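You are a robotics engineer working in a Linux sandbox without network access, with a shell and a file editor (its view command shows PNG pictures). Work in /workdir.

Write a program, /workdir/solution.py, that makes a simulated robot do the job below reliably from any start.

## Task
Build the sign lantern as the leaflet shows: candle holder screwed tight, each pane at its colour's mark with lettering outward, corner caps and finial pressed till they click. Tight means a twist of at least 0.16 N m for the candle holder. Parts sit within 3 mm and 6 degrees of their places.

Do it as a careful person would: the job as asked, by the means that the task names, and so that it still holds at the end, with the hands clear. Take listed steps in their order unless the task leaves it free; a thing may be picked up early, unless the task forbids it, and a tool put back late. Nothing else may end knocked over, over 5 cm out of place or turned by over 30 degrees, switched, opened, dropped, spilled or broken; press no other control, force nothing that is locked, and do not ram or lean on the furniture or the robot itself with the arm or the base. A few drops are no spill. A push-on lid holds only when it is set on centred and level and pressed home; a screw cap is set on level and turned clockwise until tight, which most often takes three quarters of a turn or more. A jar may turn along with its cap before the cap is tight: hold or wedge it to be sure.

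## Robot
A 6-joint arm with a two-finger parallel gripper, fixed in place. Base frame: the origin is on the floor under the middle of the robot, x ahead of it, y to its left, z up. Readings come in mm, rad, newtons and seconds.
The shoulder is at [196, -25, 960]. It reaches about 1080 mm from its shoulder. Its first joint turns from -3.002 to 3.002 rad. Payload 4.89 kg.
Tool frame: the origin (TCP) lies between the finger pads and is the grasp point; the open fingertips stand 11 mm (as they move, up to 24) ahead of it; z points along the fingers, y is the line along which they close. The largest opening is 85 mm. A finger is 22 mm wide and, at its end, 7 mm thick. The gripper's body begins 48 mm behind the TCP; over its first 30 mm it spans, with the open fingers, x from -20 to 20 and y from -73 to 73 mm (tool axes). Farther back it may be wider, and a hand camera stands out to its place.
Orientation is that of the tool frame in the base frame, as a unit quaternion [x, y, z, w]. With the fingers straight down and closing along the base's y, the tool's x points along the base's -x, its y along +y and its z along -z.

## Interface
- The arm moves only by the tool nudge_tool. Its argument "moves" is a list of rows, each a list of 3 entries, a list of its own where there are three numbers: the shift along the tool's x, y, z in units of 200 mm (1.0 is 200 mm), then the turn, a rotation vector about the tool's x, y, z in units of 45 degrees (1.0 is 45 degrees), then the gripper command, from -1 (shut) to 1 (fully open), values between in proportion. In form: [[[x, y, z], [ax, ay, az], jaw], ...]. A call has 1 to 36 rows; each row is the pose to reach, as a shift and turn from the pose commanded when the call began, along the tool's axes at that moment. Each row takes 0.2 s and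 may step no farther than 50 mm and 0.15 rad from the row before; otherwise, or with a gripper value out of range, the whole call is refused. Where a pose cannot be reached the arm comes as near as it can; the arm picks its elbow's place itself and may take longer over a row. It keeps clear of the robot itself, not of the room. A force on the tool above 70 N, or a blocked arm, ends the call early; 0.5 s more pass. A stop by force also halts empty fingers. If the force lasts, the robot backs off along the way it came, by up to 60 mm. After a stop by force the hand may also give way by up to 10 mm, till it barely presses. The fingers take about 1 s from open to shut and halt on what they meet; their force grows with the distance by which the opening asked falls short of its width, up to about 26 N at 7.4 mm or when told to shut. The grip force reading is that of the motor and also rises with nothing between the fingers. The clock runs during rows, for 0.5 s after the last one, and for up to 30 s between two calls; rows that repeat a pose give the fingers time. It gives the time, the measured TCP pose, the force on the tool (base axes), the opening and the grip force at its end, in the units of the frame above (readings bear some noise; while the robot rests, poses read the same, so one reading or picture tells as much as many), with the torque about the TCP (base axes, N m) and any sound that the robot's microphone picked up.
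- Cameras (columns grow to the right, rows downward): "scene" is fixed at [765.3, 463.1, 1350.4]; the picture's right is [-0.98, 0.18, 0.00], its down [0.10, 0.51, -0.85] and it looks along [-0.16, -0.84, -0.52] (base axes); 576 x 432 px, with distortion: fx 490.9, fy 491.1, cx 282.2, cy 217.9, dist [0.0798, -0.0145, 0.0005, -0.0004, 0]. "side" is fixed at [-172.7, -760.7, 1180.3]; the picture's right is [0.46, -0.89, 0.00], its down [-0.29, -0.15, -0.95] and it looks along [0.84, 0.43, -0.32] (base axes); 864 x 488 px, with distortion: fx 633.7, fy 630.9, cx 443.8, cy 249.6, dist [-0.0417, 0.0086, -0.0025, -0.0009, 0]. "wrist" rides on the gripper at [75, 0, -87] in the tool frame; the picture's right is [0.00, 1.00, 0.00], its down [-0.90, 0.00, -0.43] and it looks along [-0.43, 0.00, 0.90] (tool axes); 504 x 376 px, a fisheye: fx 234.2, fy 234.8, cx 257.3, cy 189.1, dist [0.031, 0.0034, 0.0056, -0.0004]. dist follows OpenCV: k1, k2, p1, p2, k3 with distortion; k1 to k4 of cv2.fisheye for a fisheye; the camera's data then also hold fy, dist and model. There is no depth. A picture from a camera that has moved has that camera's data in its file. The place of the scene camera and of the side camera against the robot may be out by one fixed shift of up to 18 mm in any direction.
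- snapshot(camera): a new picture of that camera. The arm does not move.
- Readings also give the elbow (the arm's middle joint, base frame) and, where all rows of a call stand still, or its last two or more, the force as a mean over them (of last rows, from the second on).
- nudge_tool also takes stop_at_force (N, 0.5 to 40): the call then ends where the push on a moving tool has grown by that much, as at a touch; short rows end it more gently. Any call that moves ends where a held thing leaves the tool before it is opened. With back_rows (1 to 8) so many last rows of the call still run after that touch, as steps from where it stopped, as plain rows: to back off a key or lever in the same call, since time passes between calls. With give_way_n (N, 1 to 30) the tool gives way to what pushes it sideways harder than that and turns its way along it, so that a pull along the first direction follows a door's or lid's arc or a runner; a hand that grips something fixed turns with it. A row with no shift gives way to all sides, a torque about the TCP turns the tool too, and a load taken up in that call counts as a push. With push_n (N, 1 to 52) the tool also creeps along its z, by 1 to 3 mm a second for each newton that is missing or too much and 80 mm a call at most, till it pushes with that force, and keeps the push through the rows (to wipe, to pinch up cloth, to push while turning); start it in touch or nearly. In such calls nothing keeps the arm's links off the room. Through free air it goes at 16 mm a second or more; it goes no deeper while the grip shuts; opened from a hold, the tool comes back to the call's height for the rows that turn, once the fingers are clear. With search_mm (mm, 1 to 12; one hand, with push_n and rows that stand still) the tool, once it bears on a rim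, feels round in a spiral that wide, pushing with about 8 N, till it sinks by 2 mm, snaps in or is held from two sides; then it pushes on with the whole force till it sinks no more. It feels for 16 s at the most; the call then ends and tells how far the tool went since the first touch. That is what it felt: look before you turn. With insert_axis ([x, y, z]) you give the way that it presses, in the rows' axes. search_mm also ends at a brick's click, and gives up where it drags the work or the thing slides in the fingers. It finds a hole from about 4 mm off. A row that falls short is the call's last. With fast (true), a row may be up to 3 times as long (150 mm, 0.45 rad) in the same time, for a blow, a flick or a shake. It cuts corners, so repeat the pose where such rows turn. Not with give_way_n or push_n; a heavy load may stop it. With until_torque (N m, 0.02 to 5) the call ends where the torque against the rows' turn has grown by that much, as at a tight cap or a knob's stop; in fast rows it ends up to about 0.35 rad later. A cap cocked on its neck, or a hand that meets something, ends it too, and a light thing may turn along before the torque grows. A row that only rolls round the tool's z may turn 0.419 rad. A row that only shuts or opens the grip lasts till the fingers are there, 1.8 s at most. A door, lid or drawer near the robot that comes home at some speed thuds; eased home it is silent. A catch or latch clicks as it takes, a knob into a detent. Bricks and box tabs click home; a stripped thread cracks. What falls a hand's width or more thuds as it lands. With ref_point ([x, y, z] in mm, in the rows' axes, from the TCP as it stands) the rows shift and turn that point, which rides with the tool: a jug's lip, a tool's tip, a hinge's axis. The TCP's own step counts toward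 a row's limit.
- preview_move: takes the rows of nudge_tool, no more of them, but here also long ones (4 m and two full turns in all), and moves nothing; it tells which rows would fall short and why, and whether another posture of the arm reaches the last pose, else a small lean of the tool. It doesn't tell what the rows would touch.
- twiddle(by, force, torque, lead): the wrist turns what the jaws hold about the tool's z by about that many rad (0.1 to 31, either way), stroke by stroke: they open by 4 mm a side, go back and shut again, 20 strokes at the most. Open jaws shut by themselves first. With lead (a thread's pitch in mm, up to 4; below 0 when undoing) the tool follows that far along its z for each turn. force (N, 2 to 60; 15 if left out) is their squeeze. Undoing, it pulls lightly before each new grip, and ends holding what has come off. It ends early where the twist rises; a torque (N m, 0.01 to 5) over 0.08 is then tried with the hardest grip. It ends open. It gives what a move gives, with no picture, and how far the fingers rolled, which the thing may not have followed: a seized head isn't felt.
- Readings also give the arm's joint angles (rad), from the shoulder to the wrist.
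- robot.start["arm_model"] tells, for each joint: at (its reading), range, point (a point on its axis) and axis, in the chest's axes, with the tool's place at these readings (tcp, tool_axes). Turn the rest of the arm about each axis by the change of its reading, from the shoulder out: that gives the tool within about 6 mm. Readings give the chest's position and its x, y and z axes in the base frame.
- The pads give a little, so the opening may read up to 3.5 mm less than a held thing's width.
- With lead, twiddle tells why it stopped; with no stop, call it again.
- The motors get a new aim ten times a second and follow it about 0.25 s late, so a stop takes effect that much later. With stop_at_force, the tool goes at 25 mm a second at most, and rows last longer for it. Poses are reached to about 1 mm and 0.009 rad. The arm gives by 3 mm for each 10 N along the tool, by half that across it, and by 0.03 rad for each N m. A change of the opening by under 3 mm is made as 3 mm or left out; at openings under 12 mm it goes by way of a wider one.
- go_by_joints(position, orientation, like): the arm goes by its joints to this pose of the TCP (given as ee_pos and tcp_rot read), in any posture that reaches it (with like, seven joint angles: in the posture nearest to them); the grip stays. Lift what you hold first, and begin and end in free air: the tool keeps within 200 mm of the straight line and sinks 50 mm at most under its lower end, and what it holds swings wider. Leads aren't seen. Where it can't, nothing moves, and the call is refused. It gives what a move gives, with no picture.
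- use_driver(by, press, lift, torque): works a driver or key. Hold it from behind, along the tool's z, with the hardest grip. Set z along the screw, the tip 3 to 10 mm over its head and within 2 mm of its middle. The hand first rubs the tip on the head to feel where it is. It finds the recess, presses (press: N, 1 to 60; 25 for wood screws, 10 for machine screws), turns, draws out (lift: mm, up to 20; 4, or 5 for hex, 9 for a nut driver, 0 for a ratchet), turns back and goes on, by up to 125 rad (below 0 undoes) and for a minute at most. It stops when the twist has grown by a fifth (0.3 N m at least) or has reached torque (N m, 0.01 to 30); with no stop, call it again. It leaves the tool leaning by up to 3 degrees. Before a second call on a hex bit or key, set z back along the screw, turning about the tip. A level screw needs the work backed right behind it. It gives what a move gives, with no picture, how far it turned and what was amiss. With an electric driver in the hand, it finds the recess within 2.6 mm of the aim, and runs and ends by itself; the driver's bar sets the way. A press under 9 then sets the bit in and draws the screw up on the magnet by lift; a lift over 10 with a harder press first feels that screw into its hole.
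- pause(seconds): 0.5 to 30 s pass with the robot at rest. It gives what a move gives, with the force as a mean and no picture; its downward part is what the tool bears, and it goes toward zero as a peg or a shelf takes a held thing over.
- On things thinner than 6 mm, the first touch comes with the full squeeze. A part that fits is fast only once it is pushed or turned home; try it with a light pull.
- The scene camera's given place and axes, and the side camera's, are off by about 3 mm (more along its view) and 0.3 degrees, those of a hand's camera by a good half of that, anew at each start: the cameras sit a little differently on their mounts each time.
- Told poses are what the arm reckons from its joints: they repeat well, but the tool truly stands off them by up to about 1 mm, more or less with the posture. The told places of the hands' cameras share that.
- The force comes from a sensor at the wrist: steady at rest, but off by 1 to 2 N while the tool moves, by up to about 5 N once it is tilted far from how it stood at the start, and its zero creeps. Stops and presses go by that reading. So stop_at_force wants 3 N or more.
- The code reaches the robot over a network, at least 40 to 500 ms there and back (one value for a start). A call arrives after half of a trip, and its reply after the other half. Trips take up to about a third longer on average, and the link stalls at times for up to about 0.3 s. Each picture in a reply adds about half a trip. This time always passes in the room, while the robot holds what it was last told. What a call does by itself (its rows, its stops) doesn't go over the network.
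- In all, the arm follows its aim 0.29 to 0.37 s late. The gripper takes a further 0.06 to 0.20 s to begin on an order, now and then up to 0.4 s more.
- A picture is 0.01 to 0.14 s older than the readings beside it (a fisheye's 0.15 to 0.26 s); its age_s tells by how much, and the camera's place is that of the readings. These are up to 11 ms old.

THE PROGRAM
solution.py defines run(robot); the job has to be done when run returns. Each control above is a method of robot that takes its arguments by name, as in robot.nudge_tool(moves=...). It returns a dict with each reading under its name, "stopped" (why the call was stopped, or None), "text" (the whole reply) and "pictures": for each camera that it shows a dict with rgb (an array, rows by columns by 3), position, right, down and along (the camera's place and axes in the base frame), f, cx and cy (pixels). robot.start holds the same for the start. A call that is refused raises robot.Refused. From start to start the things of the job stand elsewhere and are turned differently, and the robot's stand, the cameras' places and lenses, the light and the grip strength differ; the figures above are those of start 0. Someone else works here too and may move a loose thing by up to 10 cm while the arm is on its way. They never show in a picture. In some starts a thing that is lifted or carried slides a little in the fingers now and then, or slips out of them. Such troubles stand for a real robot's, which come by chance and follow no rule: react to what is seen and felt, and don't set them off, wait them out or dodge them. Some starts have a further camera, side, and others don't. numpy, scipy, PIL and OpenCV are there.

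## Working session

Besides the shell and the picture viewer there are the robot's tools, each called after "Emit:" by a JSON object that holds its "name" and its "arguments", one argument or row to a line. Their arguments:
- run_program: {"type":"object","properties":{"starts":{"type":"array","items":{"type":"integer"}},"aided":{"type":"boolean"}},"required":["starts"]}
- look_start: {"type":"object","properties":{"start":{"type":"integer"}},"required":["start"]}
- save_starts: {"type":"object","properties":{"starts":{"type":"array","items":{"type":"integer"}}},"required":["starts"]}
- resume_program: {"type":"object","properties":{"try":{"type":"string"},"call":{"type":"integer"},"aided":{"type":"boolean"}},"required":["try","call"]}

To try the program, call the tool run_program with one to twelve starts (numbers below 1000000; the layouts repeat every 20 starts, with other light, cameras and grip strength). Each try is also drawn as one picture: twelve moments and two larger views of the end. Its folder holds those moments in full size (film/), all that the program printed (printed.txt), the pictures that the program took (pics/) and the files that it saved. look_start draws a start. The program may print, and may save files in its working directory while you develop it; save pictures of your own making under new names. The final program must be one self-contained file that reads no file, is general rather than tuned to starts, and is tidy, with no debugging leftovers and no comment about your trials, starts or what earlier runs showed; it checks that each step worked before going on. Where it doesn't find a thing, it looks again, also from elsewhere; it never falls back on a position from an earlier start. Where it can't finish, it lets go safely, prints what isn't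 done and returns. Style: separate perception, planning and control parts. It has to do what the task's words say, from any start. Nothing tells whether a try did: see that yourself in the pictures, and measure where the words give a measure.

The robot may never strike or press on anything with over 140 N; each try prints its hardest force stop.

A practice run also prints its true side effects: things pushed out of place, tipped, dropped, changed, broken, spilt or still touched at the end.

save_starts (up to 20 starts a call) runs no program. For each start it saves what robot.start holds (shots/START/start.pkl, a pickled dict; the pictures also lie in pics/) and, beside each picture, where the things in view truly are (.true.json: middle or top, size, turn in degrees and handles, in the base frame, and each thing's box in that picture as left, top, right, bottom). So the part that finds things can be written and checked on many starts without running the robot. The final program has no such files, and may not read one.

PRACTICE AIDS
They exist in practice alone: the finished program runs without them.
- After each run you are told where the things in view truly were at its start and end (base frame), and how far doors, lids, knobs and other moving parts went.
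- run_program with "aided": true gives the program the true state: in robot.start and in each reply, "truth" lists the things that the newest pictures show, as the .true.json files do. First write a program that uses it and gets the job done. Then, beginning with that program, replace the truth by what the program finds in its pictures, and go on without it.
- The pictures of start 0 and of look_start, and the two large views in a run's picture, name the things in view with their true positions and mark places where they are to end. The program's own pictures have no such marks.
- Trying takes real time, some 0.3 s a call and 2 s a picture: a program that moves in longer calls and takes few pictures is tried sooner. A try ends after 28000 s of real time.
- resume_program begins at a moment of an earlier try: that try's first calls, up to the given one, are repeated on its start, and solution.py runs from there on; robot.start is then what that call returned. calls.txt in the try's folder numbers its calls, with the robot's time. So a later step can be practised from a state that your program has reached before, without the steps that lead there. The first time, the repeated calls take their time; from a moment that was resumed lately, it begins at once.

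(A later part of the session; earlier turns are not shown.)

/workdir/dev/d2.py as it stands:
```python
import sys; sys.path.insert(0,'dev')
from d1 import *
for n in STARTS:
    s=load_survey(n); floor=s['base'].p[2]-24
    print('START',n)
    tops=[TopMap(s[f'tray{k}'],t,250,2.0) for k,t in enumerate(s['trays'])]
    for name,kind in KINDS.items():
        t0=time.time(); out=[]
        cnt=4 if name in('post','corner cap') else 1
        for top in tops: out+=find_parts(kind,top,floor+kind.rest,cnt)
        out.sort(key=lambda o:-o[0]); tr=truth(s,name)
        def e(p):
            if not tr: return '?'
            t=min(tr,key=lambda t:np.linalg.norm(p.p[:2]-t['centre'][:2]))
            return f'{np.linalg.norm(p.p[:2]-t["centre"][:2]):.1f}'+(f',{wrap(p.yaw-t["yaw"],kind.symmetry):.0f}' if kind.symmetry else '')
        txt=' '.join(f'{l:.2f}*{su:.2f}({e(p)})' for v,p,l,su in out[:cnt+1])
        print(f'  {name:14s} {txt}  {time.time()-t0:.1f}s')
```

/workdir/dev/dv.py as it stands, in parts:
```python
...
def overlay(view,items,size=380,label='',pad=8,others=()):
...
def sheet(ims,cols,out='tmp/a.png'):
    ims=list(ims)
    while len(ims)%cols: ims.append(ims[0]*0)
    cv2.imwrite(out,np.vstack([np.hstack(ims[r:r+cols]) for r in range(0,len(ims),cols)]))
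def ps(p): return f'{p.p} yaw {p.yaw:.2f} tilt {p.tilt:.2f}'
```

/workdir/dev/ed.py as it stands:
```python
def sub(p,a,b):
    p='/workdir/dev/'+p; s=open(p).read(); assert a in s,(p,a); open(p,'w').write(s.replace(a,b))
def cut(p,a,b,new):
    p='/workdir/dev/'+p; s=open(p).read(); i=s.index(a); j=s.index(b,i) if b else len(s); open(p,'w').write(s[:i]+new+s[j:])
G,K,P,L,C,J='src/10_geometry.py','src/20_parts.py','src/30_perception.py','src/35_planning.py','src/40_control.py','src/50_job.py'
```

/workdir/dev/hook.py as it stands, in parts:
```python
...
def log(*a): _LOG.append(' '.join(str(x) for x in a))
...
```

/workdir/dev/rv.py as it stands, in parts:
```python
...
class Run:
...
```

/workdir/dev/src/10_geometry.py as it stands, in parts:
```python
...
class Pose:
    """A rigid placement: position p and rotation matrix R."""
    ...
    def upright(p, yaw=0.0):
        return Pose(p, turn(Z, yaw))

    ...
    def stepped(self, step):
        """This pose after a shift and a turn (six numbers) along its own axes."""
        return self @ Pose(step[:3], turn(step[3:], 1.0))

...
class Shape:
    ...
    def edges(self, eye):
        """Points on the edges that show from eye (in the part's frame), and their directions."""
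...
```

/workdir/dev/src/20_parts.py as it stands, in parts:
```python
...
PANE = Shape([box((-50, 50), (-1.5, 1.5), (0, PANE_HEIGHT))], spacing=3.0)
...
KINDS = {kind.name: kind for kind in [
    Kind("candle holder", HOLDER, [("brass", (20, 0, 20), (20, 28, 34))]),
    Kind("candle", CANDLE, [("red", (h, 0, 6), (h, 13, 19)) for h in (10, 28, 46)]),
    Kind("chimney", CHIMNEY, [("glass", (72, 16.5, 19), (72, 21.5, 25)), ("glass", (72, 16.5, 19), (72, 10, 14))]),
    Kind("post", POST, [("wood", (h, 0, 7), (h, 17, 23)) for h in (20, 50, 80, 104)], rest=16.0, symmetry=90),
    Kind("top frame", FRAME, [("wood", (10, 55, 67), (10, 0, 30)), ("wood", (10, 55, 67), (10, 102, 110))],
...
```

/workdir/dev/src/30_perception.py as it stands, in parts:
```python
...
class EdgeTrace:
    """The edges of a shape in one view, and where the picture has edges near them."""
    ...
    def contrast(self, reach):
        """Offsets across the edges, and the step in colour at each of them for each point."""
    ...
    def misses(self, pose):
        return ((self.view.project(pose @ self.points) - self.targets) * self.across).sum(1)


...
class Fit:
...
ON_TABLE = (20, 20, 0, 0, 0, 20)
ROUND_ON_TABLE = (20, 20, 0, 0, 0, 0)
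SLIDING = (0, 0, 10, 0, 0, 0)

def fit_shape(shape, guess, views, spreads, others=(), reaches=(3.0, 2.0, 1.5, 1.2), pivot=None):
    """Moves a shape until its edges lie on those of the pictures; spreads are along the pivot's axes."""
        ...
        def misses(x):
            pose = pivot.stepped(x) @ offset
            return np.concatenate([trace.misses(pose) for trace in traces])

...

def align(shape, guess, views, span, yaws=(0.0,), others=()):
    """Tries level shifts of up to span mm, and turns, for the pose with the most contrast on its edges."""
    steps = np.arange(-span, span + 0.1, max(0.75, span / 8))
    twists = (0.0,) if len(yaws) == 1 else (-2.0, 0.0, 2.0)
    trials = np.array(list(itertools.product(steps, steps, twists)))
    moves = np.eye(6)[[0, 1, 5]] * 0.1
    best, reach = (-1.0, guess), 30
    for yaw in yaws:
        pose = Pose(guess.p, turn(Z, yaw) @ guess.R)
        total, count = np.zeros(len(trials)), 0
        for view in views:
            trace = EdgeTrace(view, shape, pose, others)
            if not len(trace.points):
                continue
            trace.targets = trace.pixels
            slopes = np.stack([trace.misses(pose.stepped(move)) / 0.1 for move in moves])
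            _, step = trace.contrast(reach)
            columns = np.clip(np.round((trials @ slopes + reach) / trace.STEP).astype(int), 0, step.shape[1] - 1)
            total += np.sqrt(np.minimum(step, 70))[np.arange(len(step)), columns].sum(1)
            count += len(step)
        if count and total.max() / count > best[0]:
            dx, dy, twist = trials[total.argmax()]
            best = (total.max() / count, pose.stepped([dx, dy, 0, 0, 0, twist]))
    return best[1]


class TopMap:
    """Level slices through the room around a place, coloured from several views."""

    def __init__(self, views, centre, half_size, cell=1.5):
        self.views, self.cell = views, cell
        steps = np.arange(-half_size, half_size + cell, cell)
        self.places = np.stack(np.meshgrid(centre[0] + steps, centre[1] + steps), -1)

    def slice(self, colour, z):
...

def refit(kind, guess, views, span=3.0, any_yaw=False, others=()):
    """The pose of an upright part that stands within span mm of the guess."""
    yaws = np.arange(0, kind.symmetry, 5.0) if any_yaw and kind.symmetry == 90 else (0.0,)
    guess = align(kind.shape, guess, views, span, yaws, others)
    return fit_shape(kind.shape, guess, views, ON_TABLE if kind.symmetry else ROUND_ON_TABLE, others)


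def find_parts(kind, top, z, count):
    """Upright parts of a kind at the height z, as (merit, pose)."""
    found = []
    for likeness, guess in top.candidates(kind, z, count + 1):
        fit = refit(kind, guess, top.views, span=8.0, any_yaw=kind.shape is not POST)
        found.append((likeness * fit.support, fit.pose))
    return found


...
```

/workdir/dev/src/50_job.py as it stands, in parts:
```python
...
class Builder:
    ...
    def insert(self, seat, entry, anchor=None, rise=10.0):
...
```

```bash
cd /workdir && cat > dev/lg.sh <<'E'
#!/bin/bash
# lg.sh run from to : compact log of steps from..to
f=$(ls -d /workdir/runs/$1* | head -1)/log.txt
awk -v a=$2 -v b=${3:-$2} '/^==== /{on=($2>=a && $2<=b)} on' $f | sed -E "s/\{'stop_at_force': ([0-9.]+)\}/saf\1/; s/ t=[0-9.]+//; s/mean force: /mF/; s/, /,/g; s/ +/ /g; s/'//g; s/; the commanded pose is now the measured one/ (=meas)/; s/try_to_take/take/; s/<lambda>\.//; s/fit_simple\.//" | cut -c1-${W:-215}
E
chmod +x dev/lg.sh; dev/lg.sh 011 1 2; dev/lg.sh 011 4;  dev/lg.sh 011 8 | head -20
```

```text
==== 1 candle holder
#27 travel.move n=26 p=[431.0,-590.9,835.9] r=120.0/-0.1,-0.1 F=[0.6,0.1,-0.1] T=[-0.04,0.1,0.02] w=63.3/0.0 
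#28 LOOK 13 fit_holder.take.take [ 431. -590.9 836. ]
 fit HOLDER [ 431.5 -590.4 733.6] yaw 120.0 tilt 0.0 sup 0.85/179 d=[0.13,0.18,0.0] r=[ 0. 0. -0.]
#29 take.move n=9 p=[430.7,-590.0,810.5] r=120.0/-0.1,-0.1 F=[0.4,-0.1,-0.1] T=[-0.01,0.05,0.02] w=63.3/0.0 
#30 take.feel n=10 saf8.0 p=[431.1,-591.1,761.1] r=120.0/-0.1,-0.1 F=[0.3,-0.2,0.7] T=[0.0,0.05,0.05] w=63.3/0.0 
#31 LOOK 14 fit_holder.take.take [ 431.1 -591.1 761.3]
 fit HOLDER [ 431.7 -590.5 733.6] yaw 120.0 tilt 0.0 sup 0.86/181 d=[0.18,-0.1,0.0] r=[0. 0. 0.]
 fit HOLDER [ 431.7 -590.5 733.6] yaw 120.0 tilt 0.0 sup 0.85/360 d=[0.11,-0.07,0.0] r=[0. 0. 0.]
#32 take.work_fingers n=3 p=[431.2,-590.8,761.3] r=120.0/-0.1,-0.1 F=[0.0,0.9,2.0] T=[-0.07,0.01,0.04] w=43.5/26.7 mF[0.25,0.63,1.31]
#33 LOOK 15 fit_holder.take.take [ 431.3 -590.8 761.5]
#34 travel.move n=28 p=[541.7,-451.7,824.9] r=236.9/0.4,0.1 F=[0.0,-0.7,-1.1] T=[0.05,-0.01,0.02] w=43.5/27.2 
#35 LOOK 16 fit_holder.insert.measure [ 541.7 -451.9 825.3]
 fit HOLDER [ 541.8 -452. 796.9] yaw -123.1 tilt 0.3 sup 0.69/165 d=[0.0,0.0,-0.37] r=[-0. -0. 0.]
 fit BASE [ 542. -452. 757.6] yaw -48.4 tilt 0.0 sup 1.00/176 d=[-0.04,-0.04,0.0] r=[0. 0. 0.]
#36 insert.move n=5 p=[541.7,-451.6,804.7] r=236.8/0.4,0.1 F=[-0.1,0.1,-0.8] T=[-0.04,-0.03,0.03] w=43.5/26.3 
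#37 LOOK 17 fit_holder.insert.measure [ 541.5 -451.7 805.1]
 fit HOLDER [ 541.6 -451.8 776.7] yaw -123.2 tilt 0.3 sup 0.73/165 d=[0.0,0.0,-0.37] r=[0. 0. 0.]
 fit BASE [ 541.9 -451.9 757.6] yaw -48.4 tilt 0.0 sup 1.00/185 d=[-0.14,0.08,0.0] r=[ 0. 0. -0.]
#38 insert.feel n=20 saf4.0 p=[541.9,-451.7,791.6] r=236.8/-0.1,-0.1 F=[1.9,1.3,-1.0] T=[-0.03,-0.01,-0.01] w=43.5/26.8 stopped in row 15: force
#39 LOOK 18 <module>.run.fit_holder [ 541.9 -451.7 791.6]
#40 fit_holder.move n=5 p=[541.9,-451.7,791.6] r=236.8/-0.1,-0.1 F=[-0.3,1.8,6.7] T=[0.07,0.03,0.01] w=43.5/26.2 
#41 run.fit_holder n=10 {until_torque: 0.25} p=[542.0,-451.8,791.4] r=197.2/-0.1,0.1 F=[-1.1,1.1,6.7] T=[0.16,-0.06,0.05] w=43.5/27.0 
#42 run.fit_holder n=10 {until_torque: 0.25} p=[541.9,-451.8,791.3] r=157.2/0.1,-0.0 F=[-0.4,1.2,6.5] T=[0.29,0.01,0.08] w=43.5/26.7 
#43 run.fit_holder n=10 {until_torque: 0.25} p=[541.9,-451.9,791.2] r=117.2/0.2,-0.1 F=[-0.9,1.9,6.9] T=[0.03,0.0,0.05] w=43.5/25.6 
#44 run.fit_holder n=10 {until_torque: 0.25} p=[541.8,-451.9,791.1] r=77.2/0.1,-0.2 F=[-0.5,2.1,6.9] T=[0.03,0.02,0.07] w=43.5/26.5 
#45 run.fit_holder n=10 {until_torque: 0.25} p=[541.7,-451.7,790.9] r=37.2/-0.1,-0.3 F=[-0.2,1.9,6.7] T=[0.06,0.04,0.05] w=43.5/26.9 
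#46 fit_holder.move n=5 p=[541.7,-451.7,790.9] r=37.1/-0.1,-0.3 F=[0.2,-0.1,0.2] T=[0.01,0.02,0.06] w=43.5/26.1 
#47 fit_holder.work_fingers n=3 p=[541.7,-451.7,790.9] r=36.6/-0.1,-0.1 F=[0.0,-0.1,-0.1] T=[-0.03,0.0,0.04] w=60.8/0.1 mF[-0.04,0.04,-0.1]
#48 fit_holder.move n=22 p=[541.8,-451.8,791.0] r=194.7/0.1,0.0 F=[0.7,-0.8,-0.5] T=[0.1,0.08,0.01] w=60.8/0.0 
#49 fit_holder.move n=8 p=[541.8,-451.8,791.0] r=237.1/0.0,0.2 F=[0.5,-0.1,-0.3] T=[-0.01,0.07,0.03] w=60.8/0.1 
#50 fit_holder.work_fingers n=3 p=[541.7,-451.8,791.1] r=237.1/-0.1,0.1 F=[0.1,0.0,-0.2] T=[-0.01,0.02,0.02] w=44.5/26.5 mF[0.04,0.02,-0.32]
#51 fit_holder.move n=5 p=[541.8,-451.8,791.1] r=237.1/-0.1,0.1 F=[-1.3,2.0,8.5] T=[0.03,0.07,0.03] w=44.5/26.4 
#52 run.fit_holder n=10 {until_torque: 0.25} p=[541.7,-451.8,791.0] r=196.8/0.1,0.1 F=[-0.9,2.0,8.7] T=[0.05,0.13,0.06] w=44.5/26.7 
#53 run.fit_holder n=10 {until_torque: 0.25} p=[541.7,-451.7,790.9] r=157.0/0.1,0.1 F=[-1.4,1.9,8.2] T=[0.06,0.04,0.04] w=44.5/27.3 
#54 run.fit_holder n=10 {until_torque: 0.25} p=[541.7,-451.7,790.8] r=117.1/0.0,-0.2 F=[-1.4,2.1,8.8] T=[0.02,0.04,0.06] w=44.5/27.3 
#55 run.fit_holder n=10 {until_torque: 0.25} p=[541.8,-451.7,790.7] r=77.1/-0.0,-0.2 F=[-0.9,2.0,8.4] T=[0.05,0.06,0.07] w=44.5/27.0 
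#56 run.fit_holder n=10 {until_torque: 0.25} p=[541.8,-451.7,790.6] r=37.1/-0.2,-0.2 F=[-0.4,1.6,7.2] T=[0.04,0.08,0.06] w=44.5/26.4 
#57 fit_holder.move n=5 p=[541.8,-451.7,790.6] r=37.1/-0.2,-0.2 F=[0.8,-0.1,0.1] T=[-0.01,0.07,0.04] w=44.5/26.5 
#58 fit_holder.work_fingers n=3 p=[541.8,-451.7,790.6] r=37.1/-0.2,-0.2 F=[0.6,-0.2,0.2] T=[0.0,0.07,0.01] w=60.4/0.1 mF[0.4,0.02,0.18]
#59 fit_holder.move n=22 p=[541.8,-451.8,790.6] r=194.7/-0.1,-0.0 F=[0.2,-0.2,0.0] T=[-0.01,0.02,0.02] w=60.4/0.1 
#60 fit_holder.move n=8 p=[541.8,-451.8,790.6] r=236.8/-0.1,-0.1 F=[0.1,0.0,-0.5] T=[-0.02,0.01,0.01] w=60.4/0.0 
#61 fit_holder.work_fingers n=3 p=[541.7,-451.8,790.7] r=236.8/-0.1,-0.1 F=[-0.3,-0.2,-0.5] T=[0.02,-0.04,0.02] w=44.1/26.1 mF[-0.02,-0.25,-0.46]
#62 fit_holder.move n=5 p=[541.7,-451.8,790.7] r=236.7/-0.1,-0.1 F=[-1.5,1.7,8.4] T=[0.1,0.02,0.01] w=44.1/26.6 
#63 run.fit_holder n=10 {until_torque: 0.25} p=[541.7,-451.8,790.6] r=196.8/-0.1,-0.0 F=[-1.3,1.9,8.5] T=[0.06,0.06,0.06] w=44.1/26.9 
#64 run.fit_holder n=10 {until_torque: 0.25} p=[541.7,-451.7,790.5] r=157.0/-0.1,0.1 F=[-1.8,1.8,8.4] T=[0.1,0.01,0.06] w=44.1/26.2 
#65 run.fit_holder n=10 {until_torque: 0.25} p=[541.7,-451.7,790.4] r=117.1/0.3,0.1 F=[-1.5,1.6,8.8] T=[0.05,0.06,0.05] w=44.1/26.7 
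#66 run.fit_holder n=10 {until_torque: 0.25} p=[541.8,-451.7,790.3] r=77.1/0.3,-0.2 F=[-1.4,1.9,8.5] T=[0.03,0.05,0.08] w=44.1/26.4 
#67 run.fit_holder n=10 {until_torque: 0.25} p=[541.8,-451.7,790.2] r=37.0/0.1,-0.3 F=[-1.3,1.5,8.4] T=[0.09,0.04,0.06] w=44.1/26.4 
#68 fit_holder.move n=5 p=[541.8,-451.6,790.2] r=37.0/0.1,-0.3 F=[0.2,0.1,-0.5] T=[-0.05,-0.01,0.05] w=44.1/26.9 
#69 fit_holder.work_fingers n=3 p=[541.8,-451.7,790.2] r=37.0/0.1,-0.3 F=[-0.2,-0.1,-0.4] T=[0.0,-0.05,0.02] w=60.4/0.1 mF[0.03,-0.13,-0.62]
#70 fit_holder.move n=22 p=[541.8,-451.8,790.2] r=194.7/-0.1,-0.0 F=[0.1,-0.4,-0.4] T=[0.04,0.02,0.01] w=60.4/0.1 
#71 fit_holder.move n=8 p=[541.8,-451.8,790.2] r=236.7/-0.1,-0.1 F=[0.1,-0.3,-0.6] T=[0.01,0.01,0.02] w=60.4/0.0 
#72 fit_holder.work_fingers n=3 p=[541.7,-451.8,790.3] r=236.7/-0.1,-0.1 F=[0.1,-0.2,-0.6] T=[0.0,-0.01,0.02] w=44.1/26.3 mF[0.13,-0.17,-0.44]
#73 fit_holder.move n=5 p=[541.8,-451.8,790.3] r=236.7/-0.1,-0.1 F=[-1.2,1.9,8.6] T=[0.04,0.04,0.0] w=44.1/27.5 
#74 run.fit_holder n=10 {until_torque: 0.25} p=[541.7,-451.8,790.2] r=197.1/-0.1,0.1 F=[-0.5,2.0,8.5] T=[0.06,0.17,0.05] w=44.1/26.7 
#75 run.fit_holder n=10 {until_torque: 0.25} p=[541.7,-451.7,790.0] r=157.0/-0.1,0.1 F=[-1.7,1.5,8.9] T=[0.11,0.01,0.06] w=44.1/26.2 
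#76 run.fit_holder n=10 {until_torque: 0.25} p=[541.7,-451.6,789.9] r=117.1/0.2,0.0 F=[-1.5,2.0,8.6] T=[0.02,0.08,0.03] w=44.1/26.3 
#77 run.fit_holder n=10 {until_torque: 0.25} p=[541.8,-451.6,789.8] r=77.0/0.1,-0.2 F=[-1.4,1.8,8.2] T=[0.02,0.04,0.06] w=44.1/26.8 
#78 run.fit_holder n=10 {until_torque: 0.25} p=[541.8,-451.7,789.8] r=36.8/-0.1,-0.1 F=[-0.8,2.0,8.3] T=[0.01,0.09,0.06] w=44.1/26.1 
#79 fit_holder.move n=5 p=[541.8,-451.7,789.8] r=36.8/-0.1,-0.1 F=[0.6,-0.2,-0.5] T=[-0.02,0.06,0.05] w=44.1/26.7 
#80 fit_holder.work_fingers n=3 p=[541.8,-451.7,789.8] r=36.8/-0.1,-0.1 F=[0.3,0.0,-0.5] T=[-0.03,0.02,0.02] w=60.0/0.1 mF[0.44,-0.08,-0.55]
#81 fit_holder.move n=22 p=[541.8,-451.8,789.8] r=194.6/0.0,0.0 F=[0.4,-0.4,-0.5] T=[0.04,0.04,0.04] w=60.0/0.1 
#82 fit_holder.move n=8 p=[541.8,-451.8,789.8] r=236.9/-0.1,0.1 F=[-0.5,-0.4,-0.6] T=[0.02,-0.08,0.02] w=60.0/0.0 
#83 fit_holder.work_fingers n=3 p=[541.7,-451.8,789.9] r=236.9/-0.1,0.1 F=[-0.4,-0.2,-0.6] T=[0.0,-0.08,0.03] w=44.5/26.2 mF[-0.49,-0.18,-0.51]
#84 LOOK 19 <module>.run.fit_holder [ 541.9 -451.9 789.9]
#85 let_go.work_fingers n=3 p=[541.7,-451.8,789.9] r=236.9/-0.1,0.1 F=[-0.6,-0.2,-0.9] T=[0.0,-0.08,0.02] w=58.3/0.0 mF[-0.44,-0.22,-0.64]
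#86 let_go.move n=6 p=[541.6,-451.8,844.7] r=236.9/0.1,-0.1 F=[0.6,-0.2,-0.9] T=[0.01,0.1,0.01] w=58.3/0.1 
==== 2 candle
#87 travel.move n=23 p=[383.2,-544.8,851.8] r=120.0/-0.2,-0.1 F=[-0.1,0.1,0.0] T=[-0.01,-0.03,0.01] w=34.4/0.0 
#88 LOOK 20 take.take [ 383.3 -544.9 851.7]
 fit CANDLE [ 383.6 -544.7 733.6] yaw 120.0 tilt 0.0 sup 0.77/128 d=[0.37,-0.2,0.0] r=[ 0. 0. -0.]
#89 take.move n=9 p=[383.2,-544.8,826.8] r=120.0/-0.2,-0.1 F=[0.3,-0.2,0.1] T=[-0.01,0.04,0.02] w=34.4/0.1 
#90 take.feel n=10 saf8.0 p=[383.1,-544.8,776.6] r=120.0/-0.2,-0.1 F=[-0.1,0.0,-0.4] T=[-0.02,0.0,0.04] w=34.4/0.1 
#91 LOOK 21 take.take [ 383. -544.7 776.5]
 fit CANDLE [ 383.6 -544.9 733.6] yaw 120.0 tilt 0.0 sup 0.67/130 d=[-0.06,-0.18,0.0] r=[0. 0. 0.]
 fit CANDLE [ 383.6 -544.8 733.6] yaw 120.0 tilt 0.0 sup 0.71/258 d=[-0.06,-0.14,0.0] r=[0. 0. 0.]
#92 take.work_fingers n=3 p=[383.1,-544.8,776.7] r=120.0/-0.2,-0.1 F=[0.2,-0.1,0.1] T=[-0.01,0.02,0.04] w=16.0/27.1 mF[0.13,-0.11,-0.13]
#93 LOOK 22 take.take [ 383.1 -544.7 776.5]
#94 travel.move n=18 p=[541.2,-451.9,856.0] r=131.8/-0.3,-0.0 F=[-0.4,-0.3,-0.3] T=[0.0,-0.07,0.02] w=16.0/26.4 
#95 LOOK 23 insert.measure [ 541.2 -452. 856.3]
 fit CANDLE [ 541.2 -452.2 811.9] yaw 131.8 tilt 0.3 sup 0.59/75 d=[0.0,-0.0,-1.39] r=[ 0. 0. -0.]
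 fit BASE [ 541.4 -452.1 757.6] yaw -48.3 tilt 0.0 sup 0.95/206 d=[-0.52,-0.19,0.0] r=[0. 0. 0.1]
#96 insert.move n=5 p=[541.4,-451.9,836.3] r=131.8/-0.3,-0.0 F=[0.1,0.0,0.5] T=[-0.04,0.0,0.01] w=16.0/27.1 
#97 LOOK 24 insert.measure [ 541.4 -451.7 836.5]
 fit CANDLE [ 541.4 -452. 792.1] yaw 131.8 tilt 0.3 sup 0.58/75 d=[0.0,-0.0,-1.44] r=[-0. 0. -0.]
 fit BASE [ 541.7 -451.7 757.6] yaw -48.3 tilt 0.0 sup 0.99/182 d=[0.29,0.35,0.0] r=[ 0. 0. -0.]
#98 insert.feel n=24 saf4.0 p=[541.4,-452.4,818.5] r=131.8/-0.0,-0.1 F=[0.8,-0.2,-0.1] T=[-0.01,0.03,0.02] w=16.0/27.0 stopped in row 21: force
#99 LOOK 25 run.fit_simple [ 541.8 -452.1 818.7]
#100 let_go.work_fingers n=3 p=[541.5,-452.4,818.5] r=131.8/-0.0,-0.1 F=[0.1,-0.1,-0.4] T=[0.0,0.02,0.01] w=29.6/0.1 mF[0.09,-0.22,-0.27]
#101 let_go.move n=6 p=[541.2,-451.9,873.1] r=131.8/-0.0,-0.1 F=[0.2,-0.4,-0.6] T=[0.04,0.03,0.01] w=29.6/0.1 
==== 4 post
#118 travel.move n=24 p=[684.1,-421.3,907.8] r=222.4/23.0,20.8 F=[0.1,-0.6,-0.5] T=[0.1,-0.04,0.06] w=35.9/0.0 
#119 LOOK 32 take.take [ 683.6 -421.6 907.8]
 fit POST [ 713.8 -394.9 749.6] yaw -137.6 tilt 0.0 sup 0.87/118 d=[0.28,0.05,0.0] r=[ 0. 0. -0.3]
#120 take.move n=9 p=[693.9,-412.8,886.8] r=222.4/23.0,20.8 F=[0.5,-1.1,-0.1] T=[0.12,0.02,0.13] w=35.9/0.2 
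#121 take.feel n=10 saf8.0 p=[713.9,-394.5,844.2] r=222.4/23.0,20.8 F=[0.7,-1.0,-0.5] T=[0.13,0.04,0.13] w=35.9/0.0 
#122 LOOK 33 take.take [ 713.6 -394.8 844.6]
 fit POST [ 714.6 -394.9 749.6] yaw -137.3 tilt 0.0 sup 0.88/106 d=[0.8,0.05,0.0] r=[ 0. 0. -0.1]
 fit POST [ 714.2 -394.8 749.6] yaw -136.7 tilt 0.0 sup 0.88/253 d=[0.4,0.09,0.0] r=[0. 0. 0.6]
#123 take.work_fingers n=3 p=[714.0,-394.6,844.3] r=222.9/22.8,21.0 F=[0.6,-1.1,-0.6] T=[0.17,0.0,0.13] w=18.1/26.1 mF[0.32,-1.14,-0.64]
#124 LOOK 34 take.take [ 713.9 -394.8 844.3]
#125 travel.move n=24 p=[619.5,-456.2,892.9] r=132.2/21.0,-22.8 F=[0.1,-0.8,-0.1] T=[0.08,0.02,0.06] w=18.1/26.7 
#126 LOOK 35 insert.measure [ 619.5 -456.4 892.5]
 fit POST [ 619.9 -456.2 797.7] yaw 132.0 tilt 0.3 sup 0.87/86 d=[0.0,0.0,-0.04] r=[ 0. 0. -0.]
 fit BASE [ 541.8 -451.9 757.6] yaw -48.4 tilt 0.0 sup 0.99/162 d=[0.27,0.23,0.0] r=[ 0. 0. -0.1]
#127 insert.move n=5 p=[619.6,-456.3,872.1] r=131.8/20.8,-23.0 F=[-0.4,-0.7,-0.2] T=[0.06,-0.07,0.09] w=18.1/26.6 
#128 LOOK 36 insert.measure [ 619.7 -456.3 872.1]
 fit POST [ 620.1 -456.1 777.3] yaw 131.5 tilt 0.3 sup 0.91/86 d=[0.0,0.0,-0.03] r=[ 0. 0. -0.]
 fit BASE [ 541.9 -451.9 757.6] yaw -48.4 tilt 0.0 sup 0.93/153 d=[0.03,0.01,0.0] r=[0. 0. 0.]
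#129 settle.move n=5 p=[618.6,-456.5,872.1] r=131.8/20.8,-23.0 F=[-0.4,-0.6,0.3] T=[0.08,-0.03,0.09] w=18.1/27.0 mF[-0.21,-0.68,0.14]
#130 insert.feel n=26 saf4.0 p=[619.4,-456.8,852.3] r=131.8/20.5,-23.0 F=[0.4,-1.1,0.6] T=[0.08,-0.15,0.09] w=18.1/26.8 stopped in row 23: force
#131 LOOK 37 run.fit_post.fit_simple [ 619.1 -456.8 852.4]
#132 let_go.work_fingers n=3 p=[619.5,-456.8,852.4] r=131.8/20.5,-23.0 F=[-0.5,-1.1,0.1] T=[0.07,-0.08,0.09] w=31.9/0.1 mF[-0.31,-1.05,0.26]
#133 let_go.move n=6 p=[599.2,-434.5,899.2] r=131.8/20.5,-23.0 F=[-0.4,-1.2,-0.1] T=[0.11,-0.07,0.09] w=31.9/0.1 
==== 8 yellow pane
#180 travel.move n=28 p=[327.0,-685.2,906.2] r=44.9/-0.1,0.1 F=[0.1,-0.1,0.0] T=[-0.01,0.0,0.02] w=20.7/0.0 
#181 LOOK 56 fit_pane.take.take [ 327. -685.2 906.6]
 fit PANE [ 373.1 -733. 733.6] yaw 45.5 tilt 0.0 sup 0.69/160 d=[0.25,-0.92,0.0] r=[0. 0. 0.5]
 lettering 0.156
#182 take.move n=10 p=[372.9,-732.7,881.9] r=45.4/-0.2,-0.1 F=[-0.1,-0.3,-0.3] T=[0.03,-0.02,0.03] w=20.7/0.0 
#183 take.feel n=10 saf8.0 p=[372.8,-732.8,831.1] r=45.4/-0.2,-0.1 F=[0.0,0.3,-0.2] T=[-0.08,0.0,0.03] w=20.7/0.2 
#184 LOOK 57 fit_pane.take.take [ 373. -732.8 831.5]
 fit PANE [ 368.9 -734.7 733.6] yaw 44.7 tilt 0.0 sup 0.55/140 d=[-4.19,-1.73,0.0] r=[ 0. 0. -0.7]
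 fit PANE [ 372.3 -731.3 733.6] yaw 44.8 tilt 0.0 sup 0.48/301 d=[-0.84,1.72,0.0] r=[ 0. 0. -0.7]
#185 settle.move n=5 p=[371.9,-730.8,831.3] r=44.9/-0.2,-0.1 F=[-0.3,0.2,-0.3] T=[-0.03,-0.04,0.04] w=20.7/0.0 
#186 take.work_fingers n=3 p=[372.5,-731.4,831.4] r=45.2/0.0,-0.4 F=[1.4,-1.7,-0.1] T=[-0.23,-0.18,0.2] w=3.2/22.0 mF[0.93,-1.33,-0.2]
#187 LOOK 58 fit_pane.take.take [ 372.7 -731.5 831.3]
#188 travel.move n=27 p=[578.7,-420.6,1010.5] r=-45.6/-0.0,0.3 F=[0.4,-0.5,-1.5] T=[0.05,0.03,-0.01] w=2.9/22.0 out of reach,approached as far as the arm can: row 26 (row 26: joint 6 at its end (1 is at the shoulder
Traceback (most recent call last):
 File "solution.py",line 1264,in run
 log(f==== {k} {name}); t = time.time(); step()
 ~~~~^^
 File "solution.py",line 1158,in fit_pane
 gap = self.insert(seat,POST_LENGTH + PIN,rise=30)
```

```bash
cd /workdir && python dev/rv.py 011 3 600 56 57:0 57:1 f56 f57 f58
```

```text
(no output)
```

View /workdir/tmp/a.png

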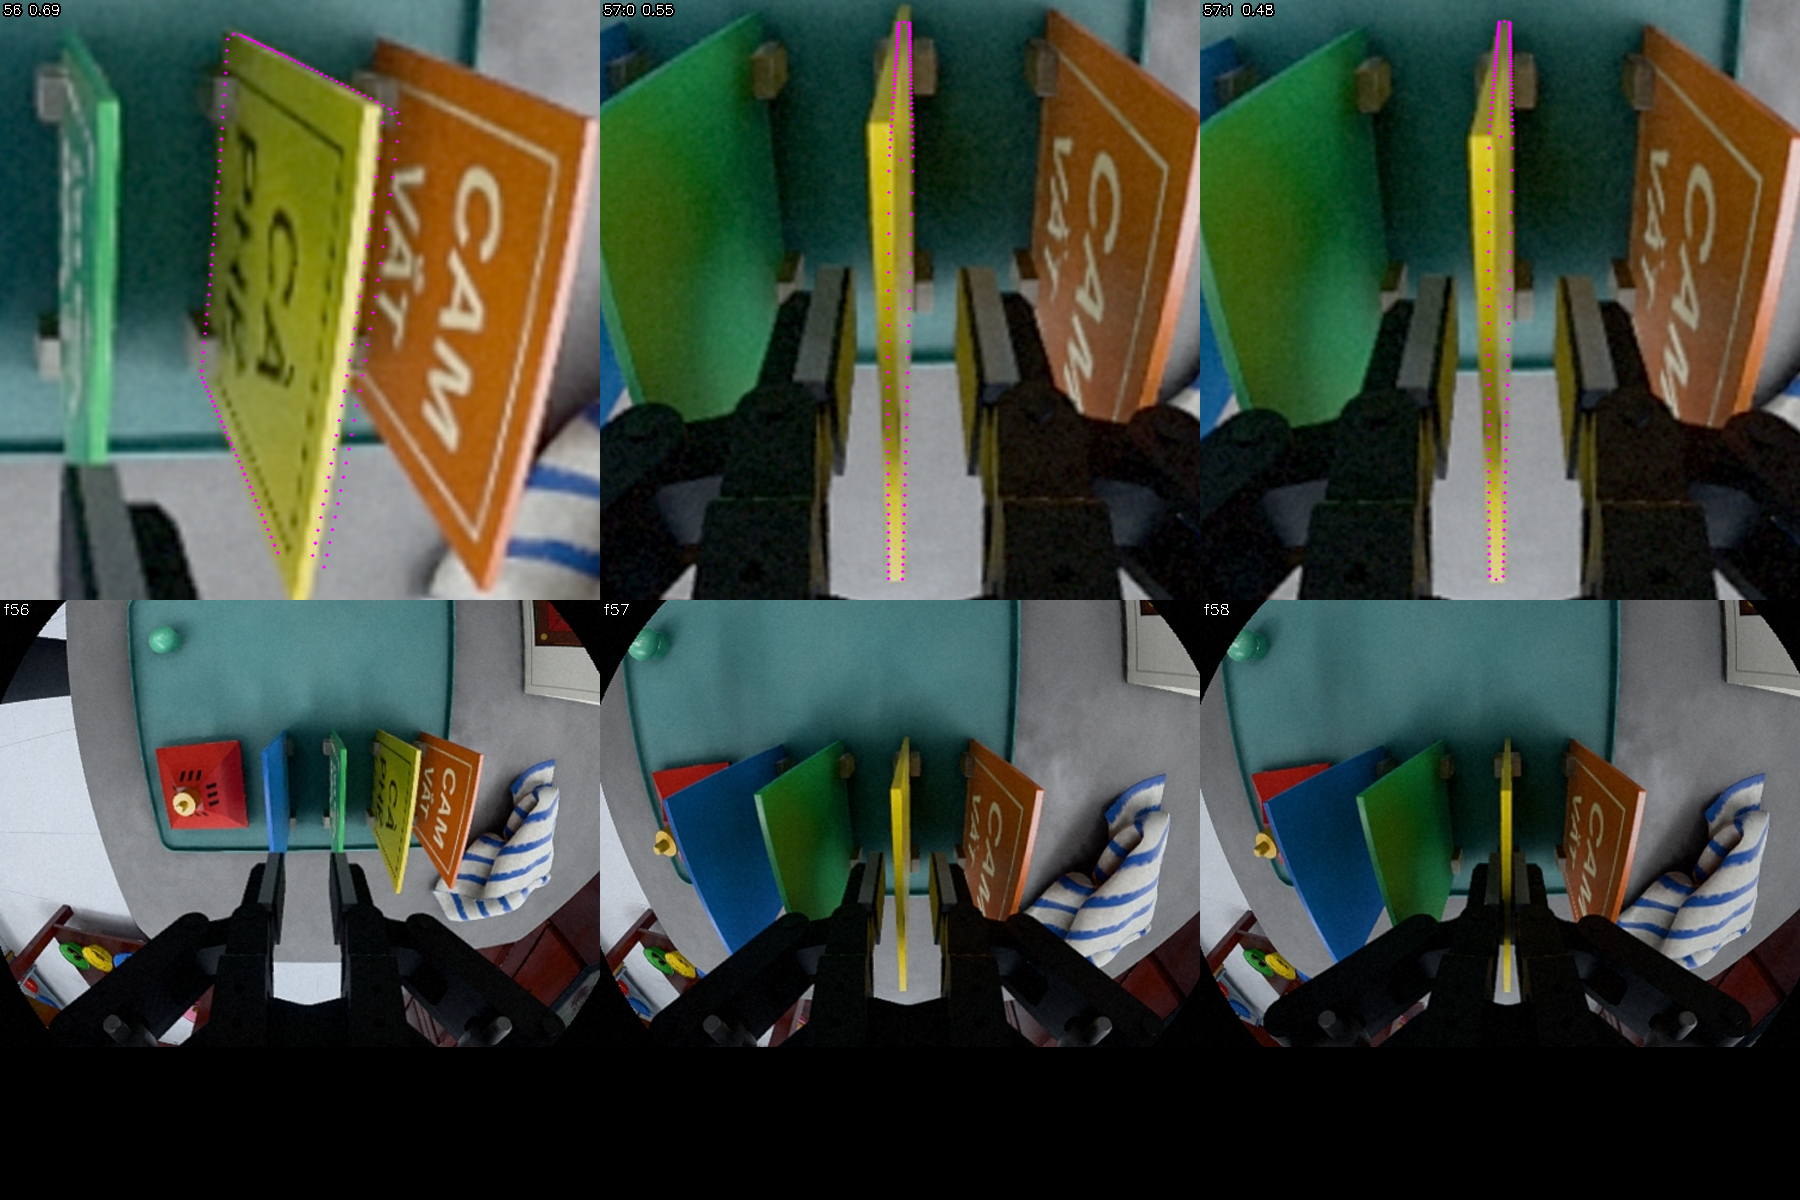

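```bash
cd /workdir && python - <<'E'
import sys; sys.path.insert(0,'dev')
from ed import *
cut(P,'def align(','class TopMap','''def align(shape, guess, views, span, yaws=(0.0,), twists=(0.0,), leans=(0.0,), others=()):
    """Tries level shifts of up to span mm, turns and leans, for the pose with the most contrast on its edges."""
    shifts = np.linspace(-span, span, 2 * min(8, int(span / 0.5)) + 1)
    trials = np.array(list(itertools.product(shifts, shifts, [0], leans, [0], twists)))
    best, reach = (-1.0, guess), 30
    for yaw in yaws:
        pose = Pose.upright(guess.p, guess.yaw + yaw)
        total, count = np.zeros(len(trials)), 0
        for view in views:
            trace = EdgeTrace(view, shape, pose, others)
            if not len(trace.points):
                continue
            trace.targets = trace.pixels
            slopes = np.stack([trace.misses(pose.stepped(0.1 * move)) / 0.1 for move in np.eye(6)])
            _, step = trace.contrast(reach)
            columns = np.clip(np.round((trials @ slopes + reach) / trace.STEP).astype(int), 0, step.shape[1] - 1)
            total += np.sqrt(np.minimum(step, 70))[np.arange(len(step)), columns].sum(1)
            count += len(step)
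        if count and total.max() / count > best[0]:
            best = (total.max() / count, pose.stepped(trials[total.argmax()]))
    return best[1]


''')
cut(P,'def refit(','def find_parts','''def refit(kind, guess, views, span=3.0, any_yaw=False, others=()):
    """The pose of a part that stands within span mm of the guess; a pane may lean a little in its clips."""
    yaws = np.arange(0, 90, 5.0) if any_yaw and kind.symmetry == 90 else (0.0,)
    twists = (-2.0, -1.0, 0.0, 1.0, 2.0) if kind.symmetry else (0.0,)
    leans = np.linspace(-1.5, 1.5, 7) if kind.shape is PANE else (0.0,)
    guess = align(kind.shape, guess, views, span, yaws, twists, leans, others)
    spreads = (20, 20, 0, 2 * (kind.shape is PANE), 0, 20 * bool(kind.symmetry))
    return fit_shape(kind.shape, guess, views, spreads, others, reaches=(2.0, 1.5, 1.2))


''')
sub(P,"ROUND_ON_TABLE = (20, 20, 0, 0, 0, 0)\n","")
E
cat > dev/p2.py <<'E'
import sys; sys.path.insert(0,'dev')
from rv import *
r=Run('011'); K=KINDS['yellow pane']; g=Pose.upright([372.8,-732,733.6],45); ims=[]
for vs in ([56],[57],[56,57]):
    t=time.time(); f=refit(K,g,[r[k] for k in vs],4.0); print(ps(f.pose),f.support,time.time()-t); ims+=[overlay(r[k],[(PANE,f.pose)],450) for k in vs]
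sheet(ims,4)
E
python dev/p2.py;  python dev/d2.py | grep -E "pane" | cut -c1-70
```

```text
[ 373.53 -731.94  733.6 ] yaw 46.28 tilt 1.22 0.9409780502319336 0.0500330924987793
[ 373.52 -732.28  733.59] yaw 46.33 tilt 1.43 0.936170220375061 0.03150296211242676
[ 373.65 -732.11  733.59] yaw 46.29 tilt 1.38 0.9353286623954773 0.056832075119018555Traceback (most recent call last):
  File "/workdir/dev/d2.py", line 16, in <module>
    txt=' '.join(f'{l:.2f}*{su:.2f}({e(p)})' for v,p,l,su in out[:cnt+1])
  File "/workdir/dev/d2.py", line 16, in <genexpr>
    txt=' '.join(f'{l:.2f}*{su:.2f}({e(p)})' for v,p,l,su in out[:cnt+1])
                                                 ^^^^^^^^
ValueError: not enough values to unpack (expected 4, got 2)
```

```bash
cd /workdir; wc -l dev/src/*.py dev/*.py; ls runs
```

```text
  184 dev/src/10_geometry.py
   96 dev/src/20_parts.py
  379 dev/src/30_perception.py
  129 dev/src/35_planning.py
  121 dev/src/40_control.py
  278 dev/src/50_job.py
   12 dev/build.py
   19 dev/c1.py
   50 dev/cam.py
    8 dev/crop.py
   20 dev/d1.py
   17 dev/d2.py
   24 dev/d3.py
   23 dev/dv.py
    5 dev/ed.py
   27 dev/exp1.py
   31 dev/exp2.py
   29 dev/exp3.py
   20 dev/exp4.py
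   46 dev/explib.py
   81 dev/hook.py
   18 dev/m1.py
   11 dev/m2.py
   57 dev/m3.py
   24 dev/m4.py
   18 dev/m5.py
   35 dev/m6.py
   15 dev/mont.py
   19 dev/p1.py
    6 dev/p2.py
   20 dev/rv.py
   28 dev/survey.py
   16 dev/sv.py
   19 dev/tab.py
 1885 total
002_start1
003_start0
004_start0
005_start0
006_start0
007_start0
008_start112
008_start133
008_start21
008_start42
008_start63
008_start90
009_start21
010_start21
011_start21
```

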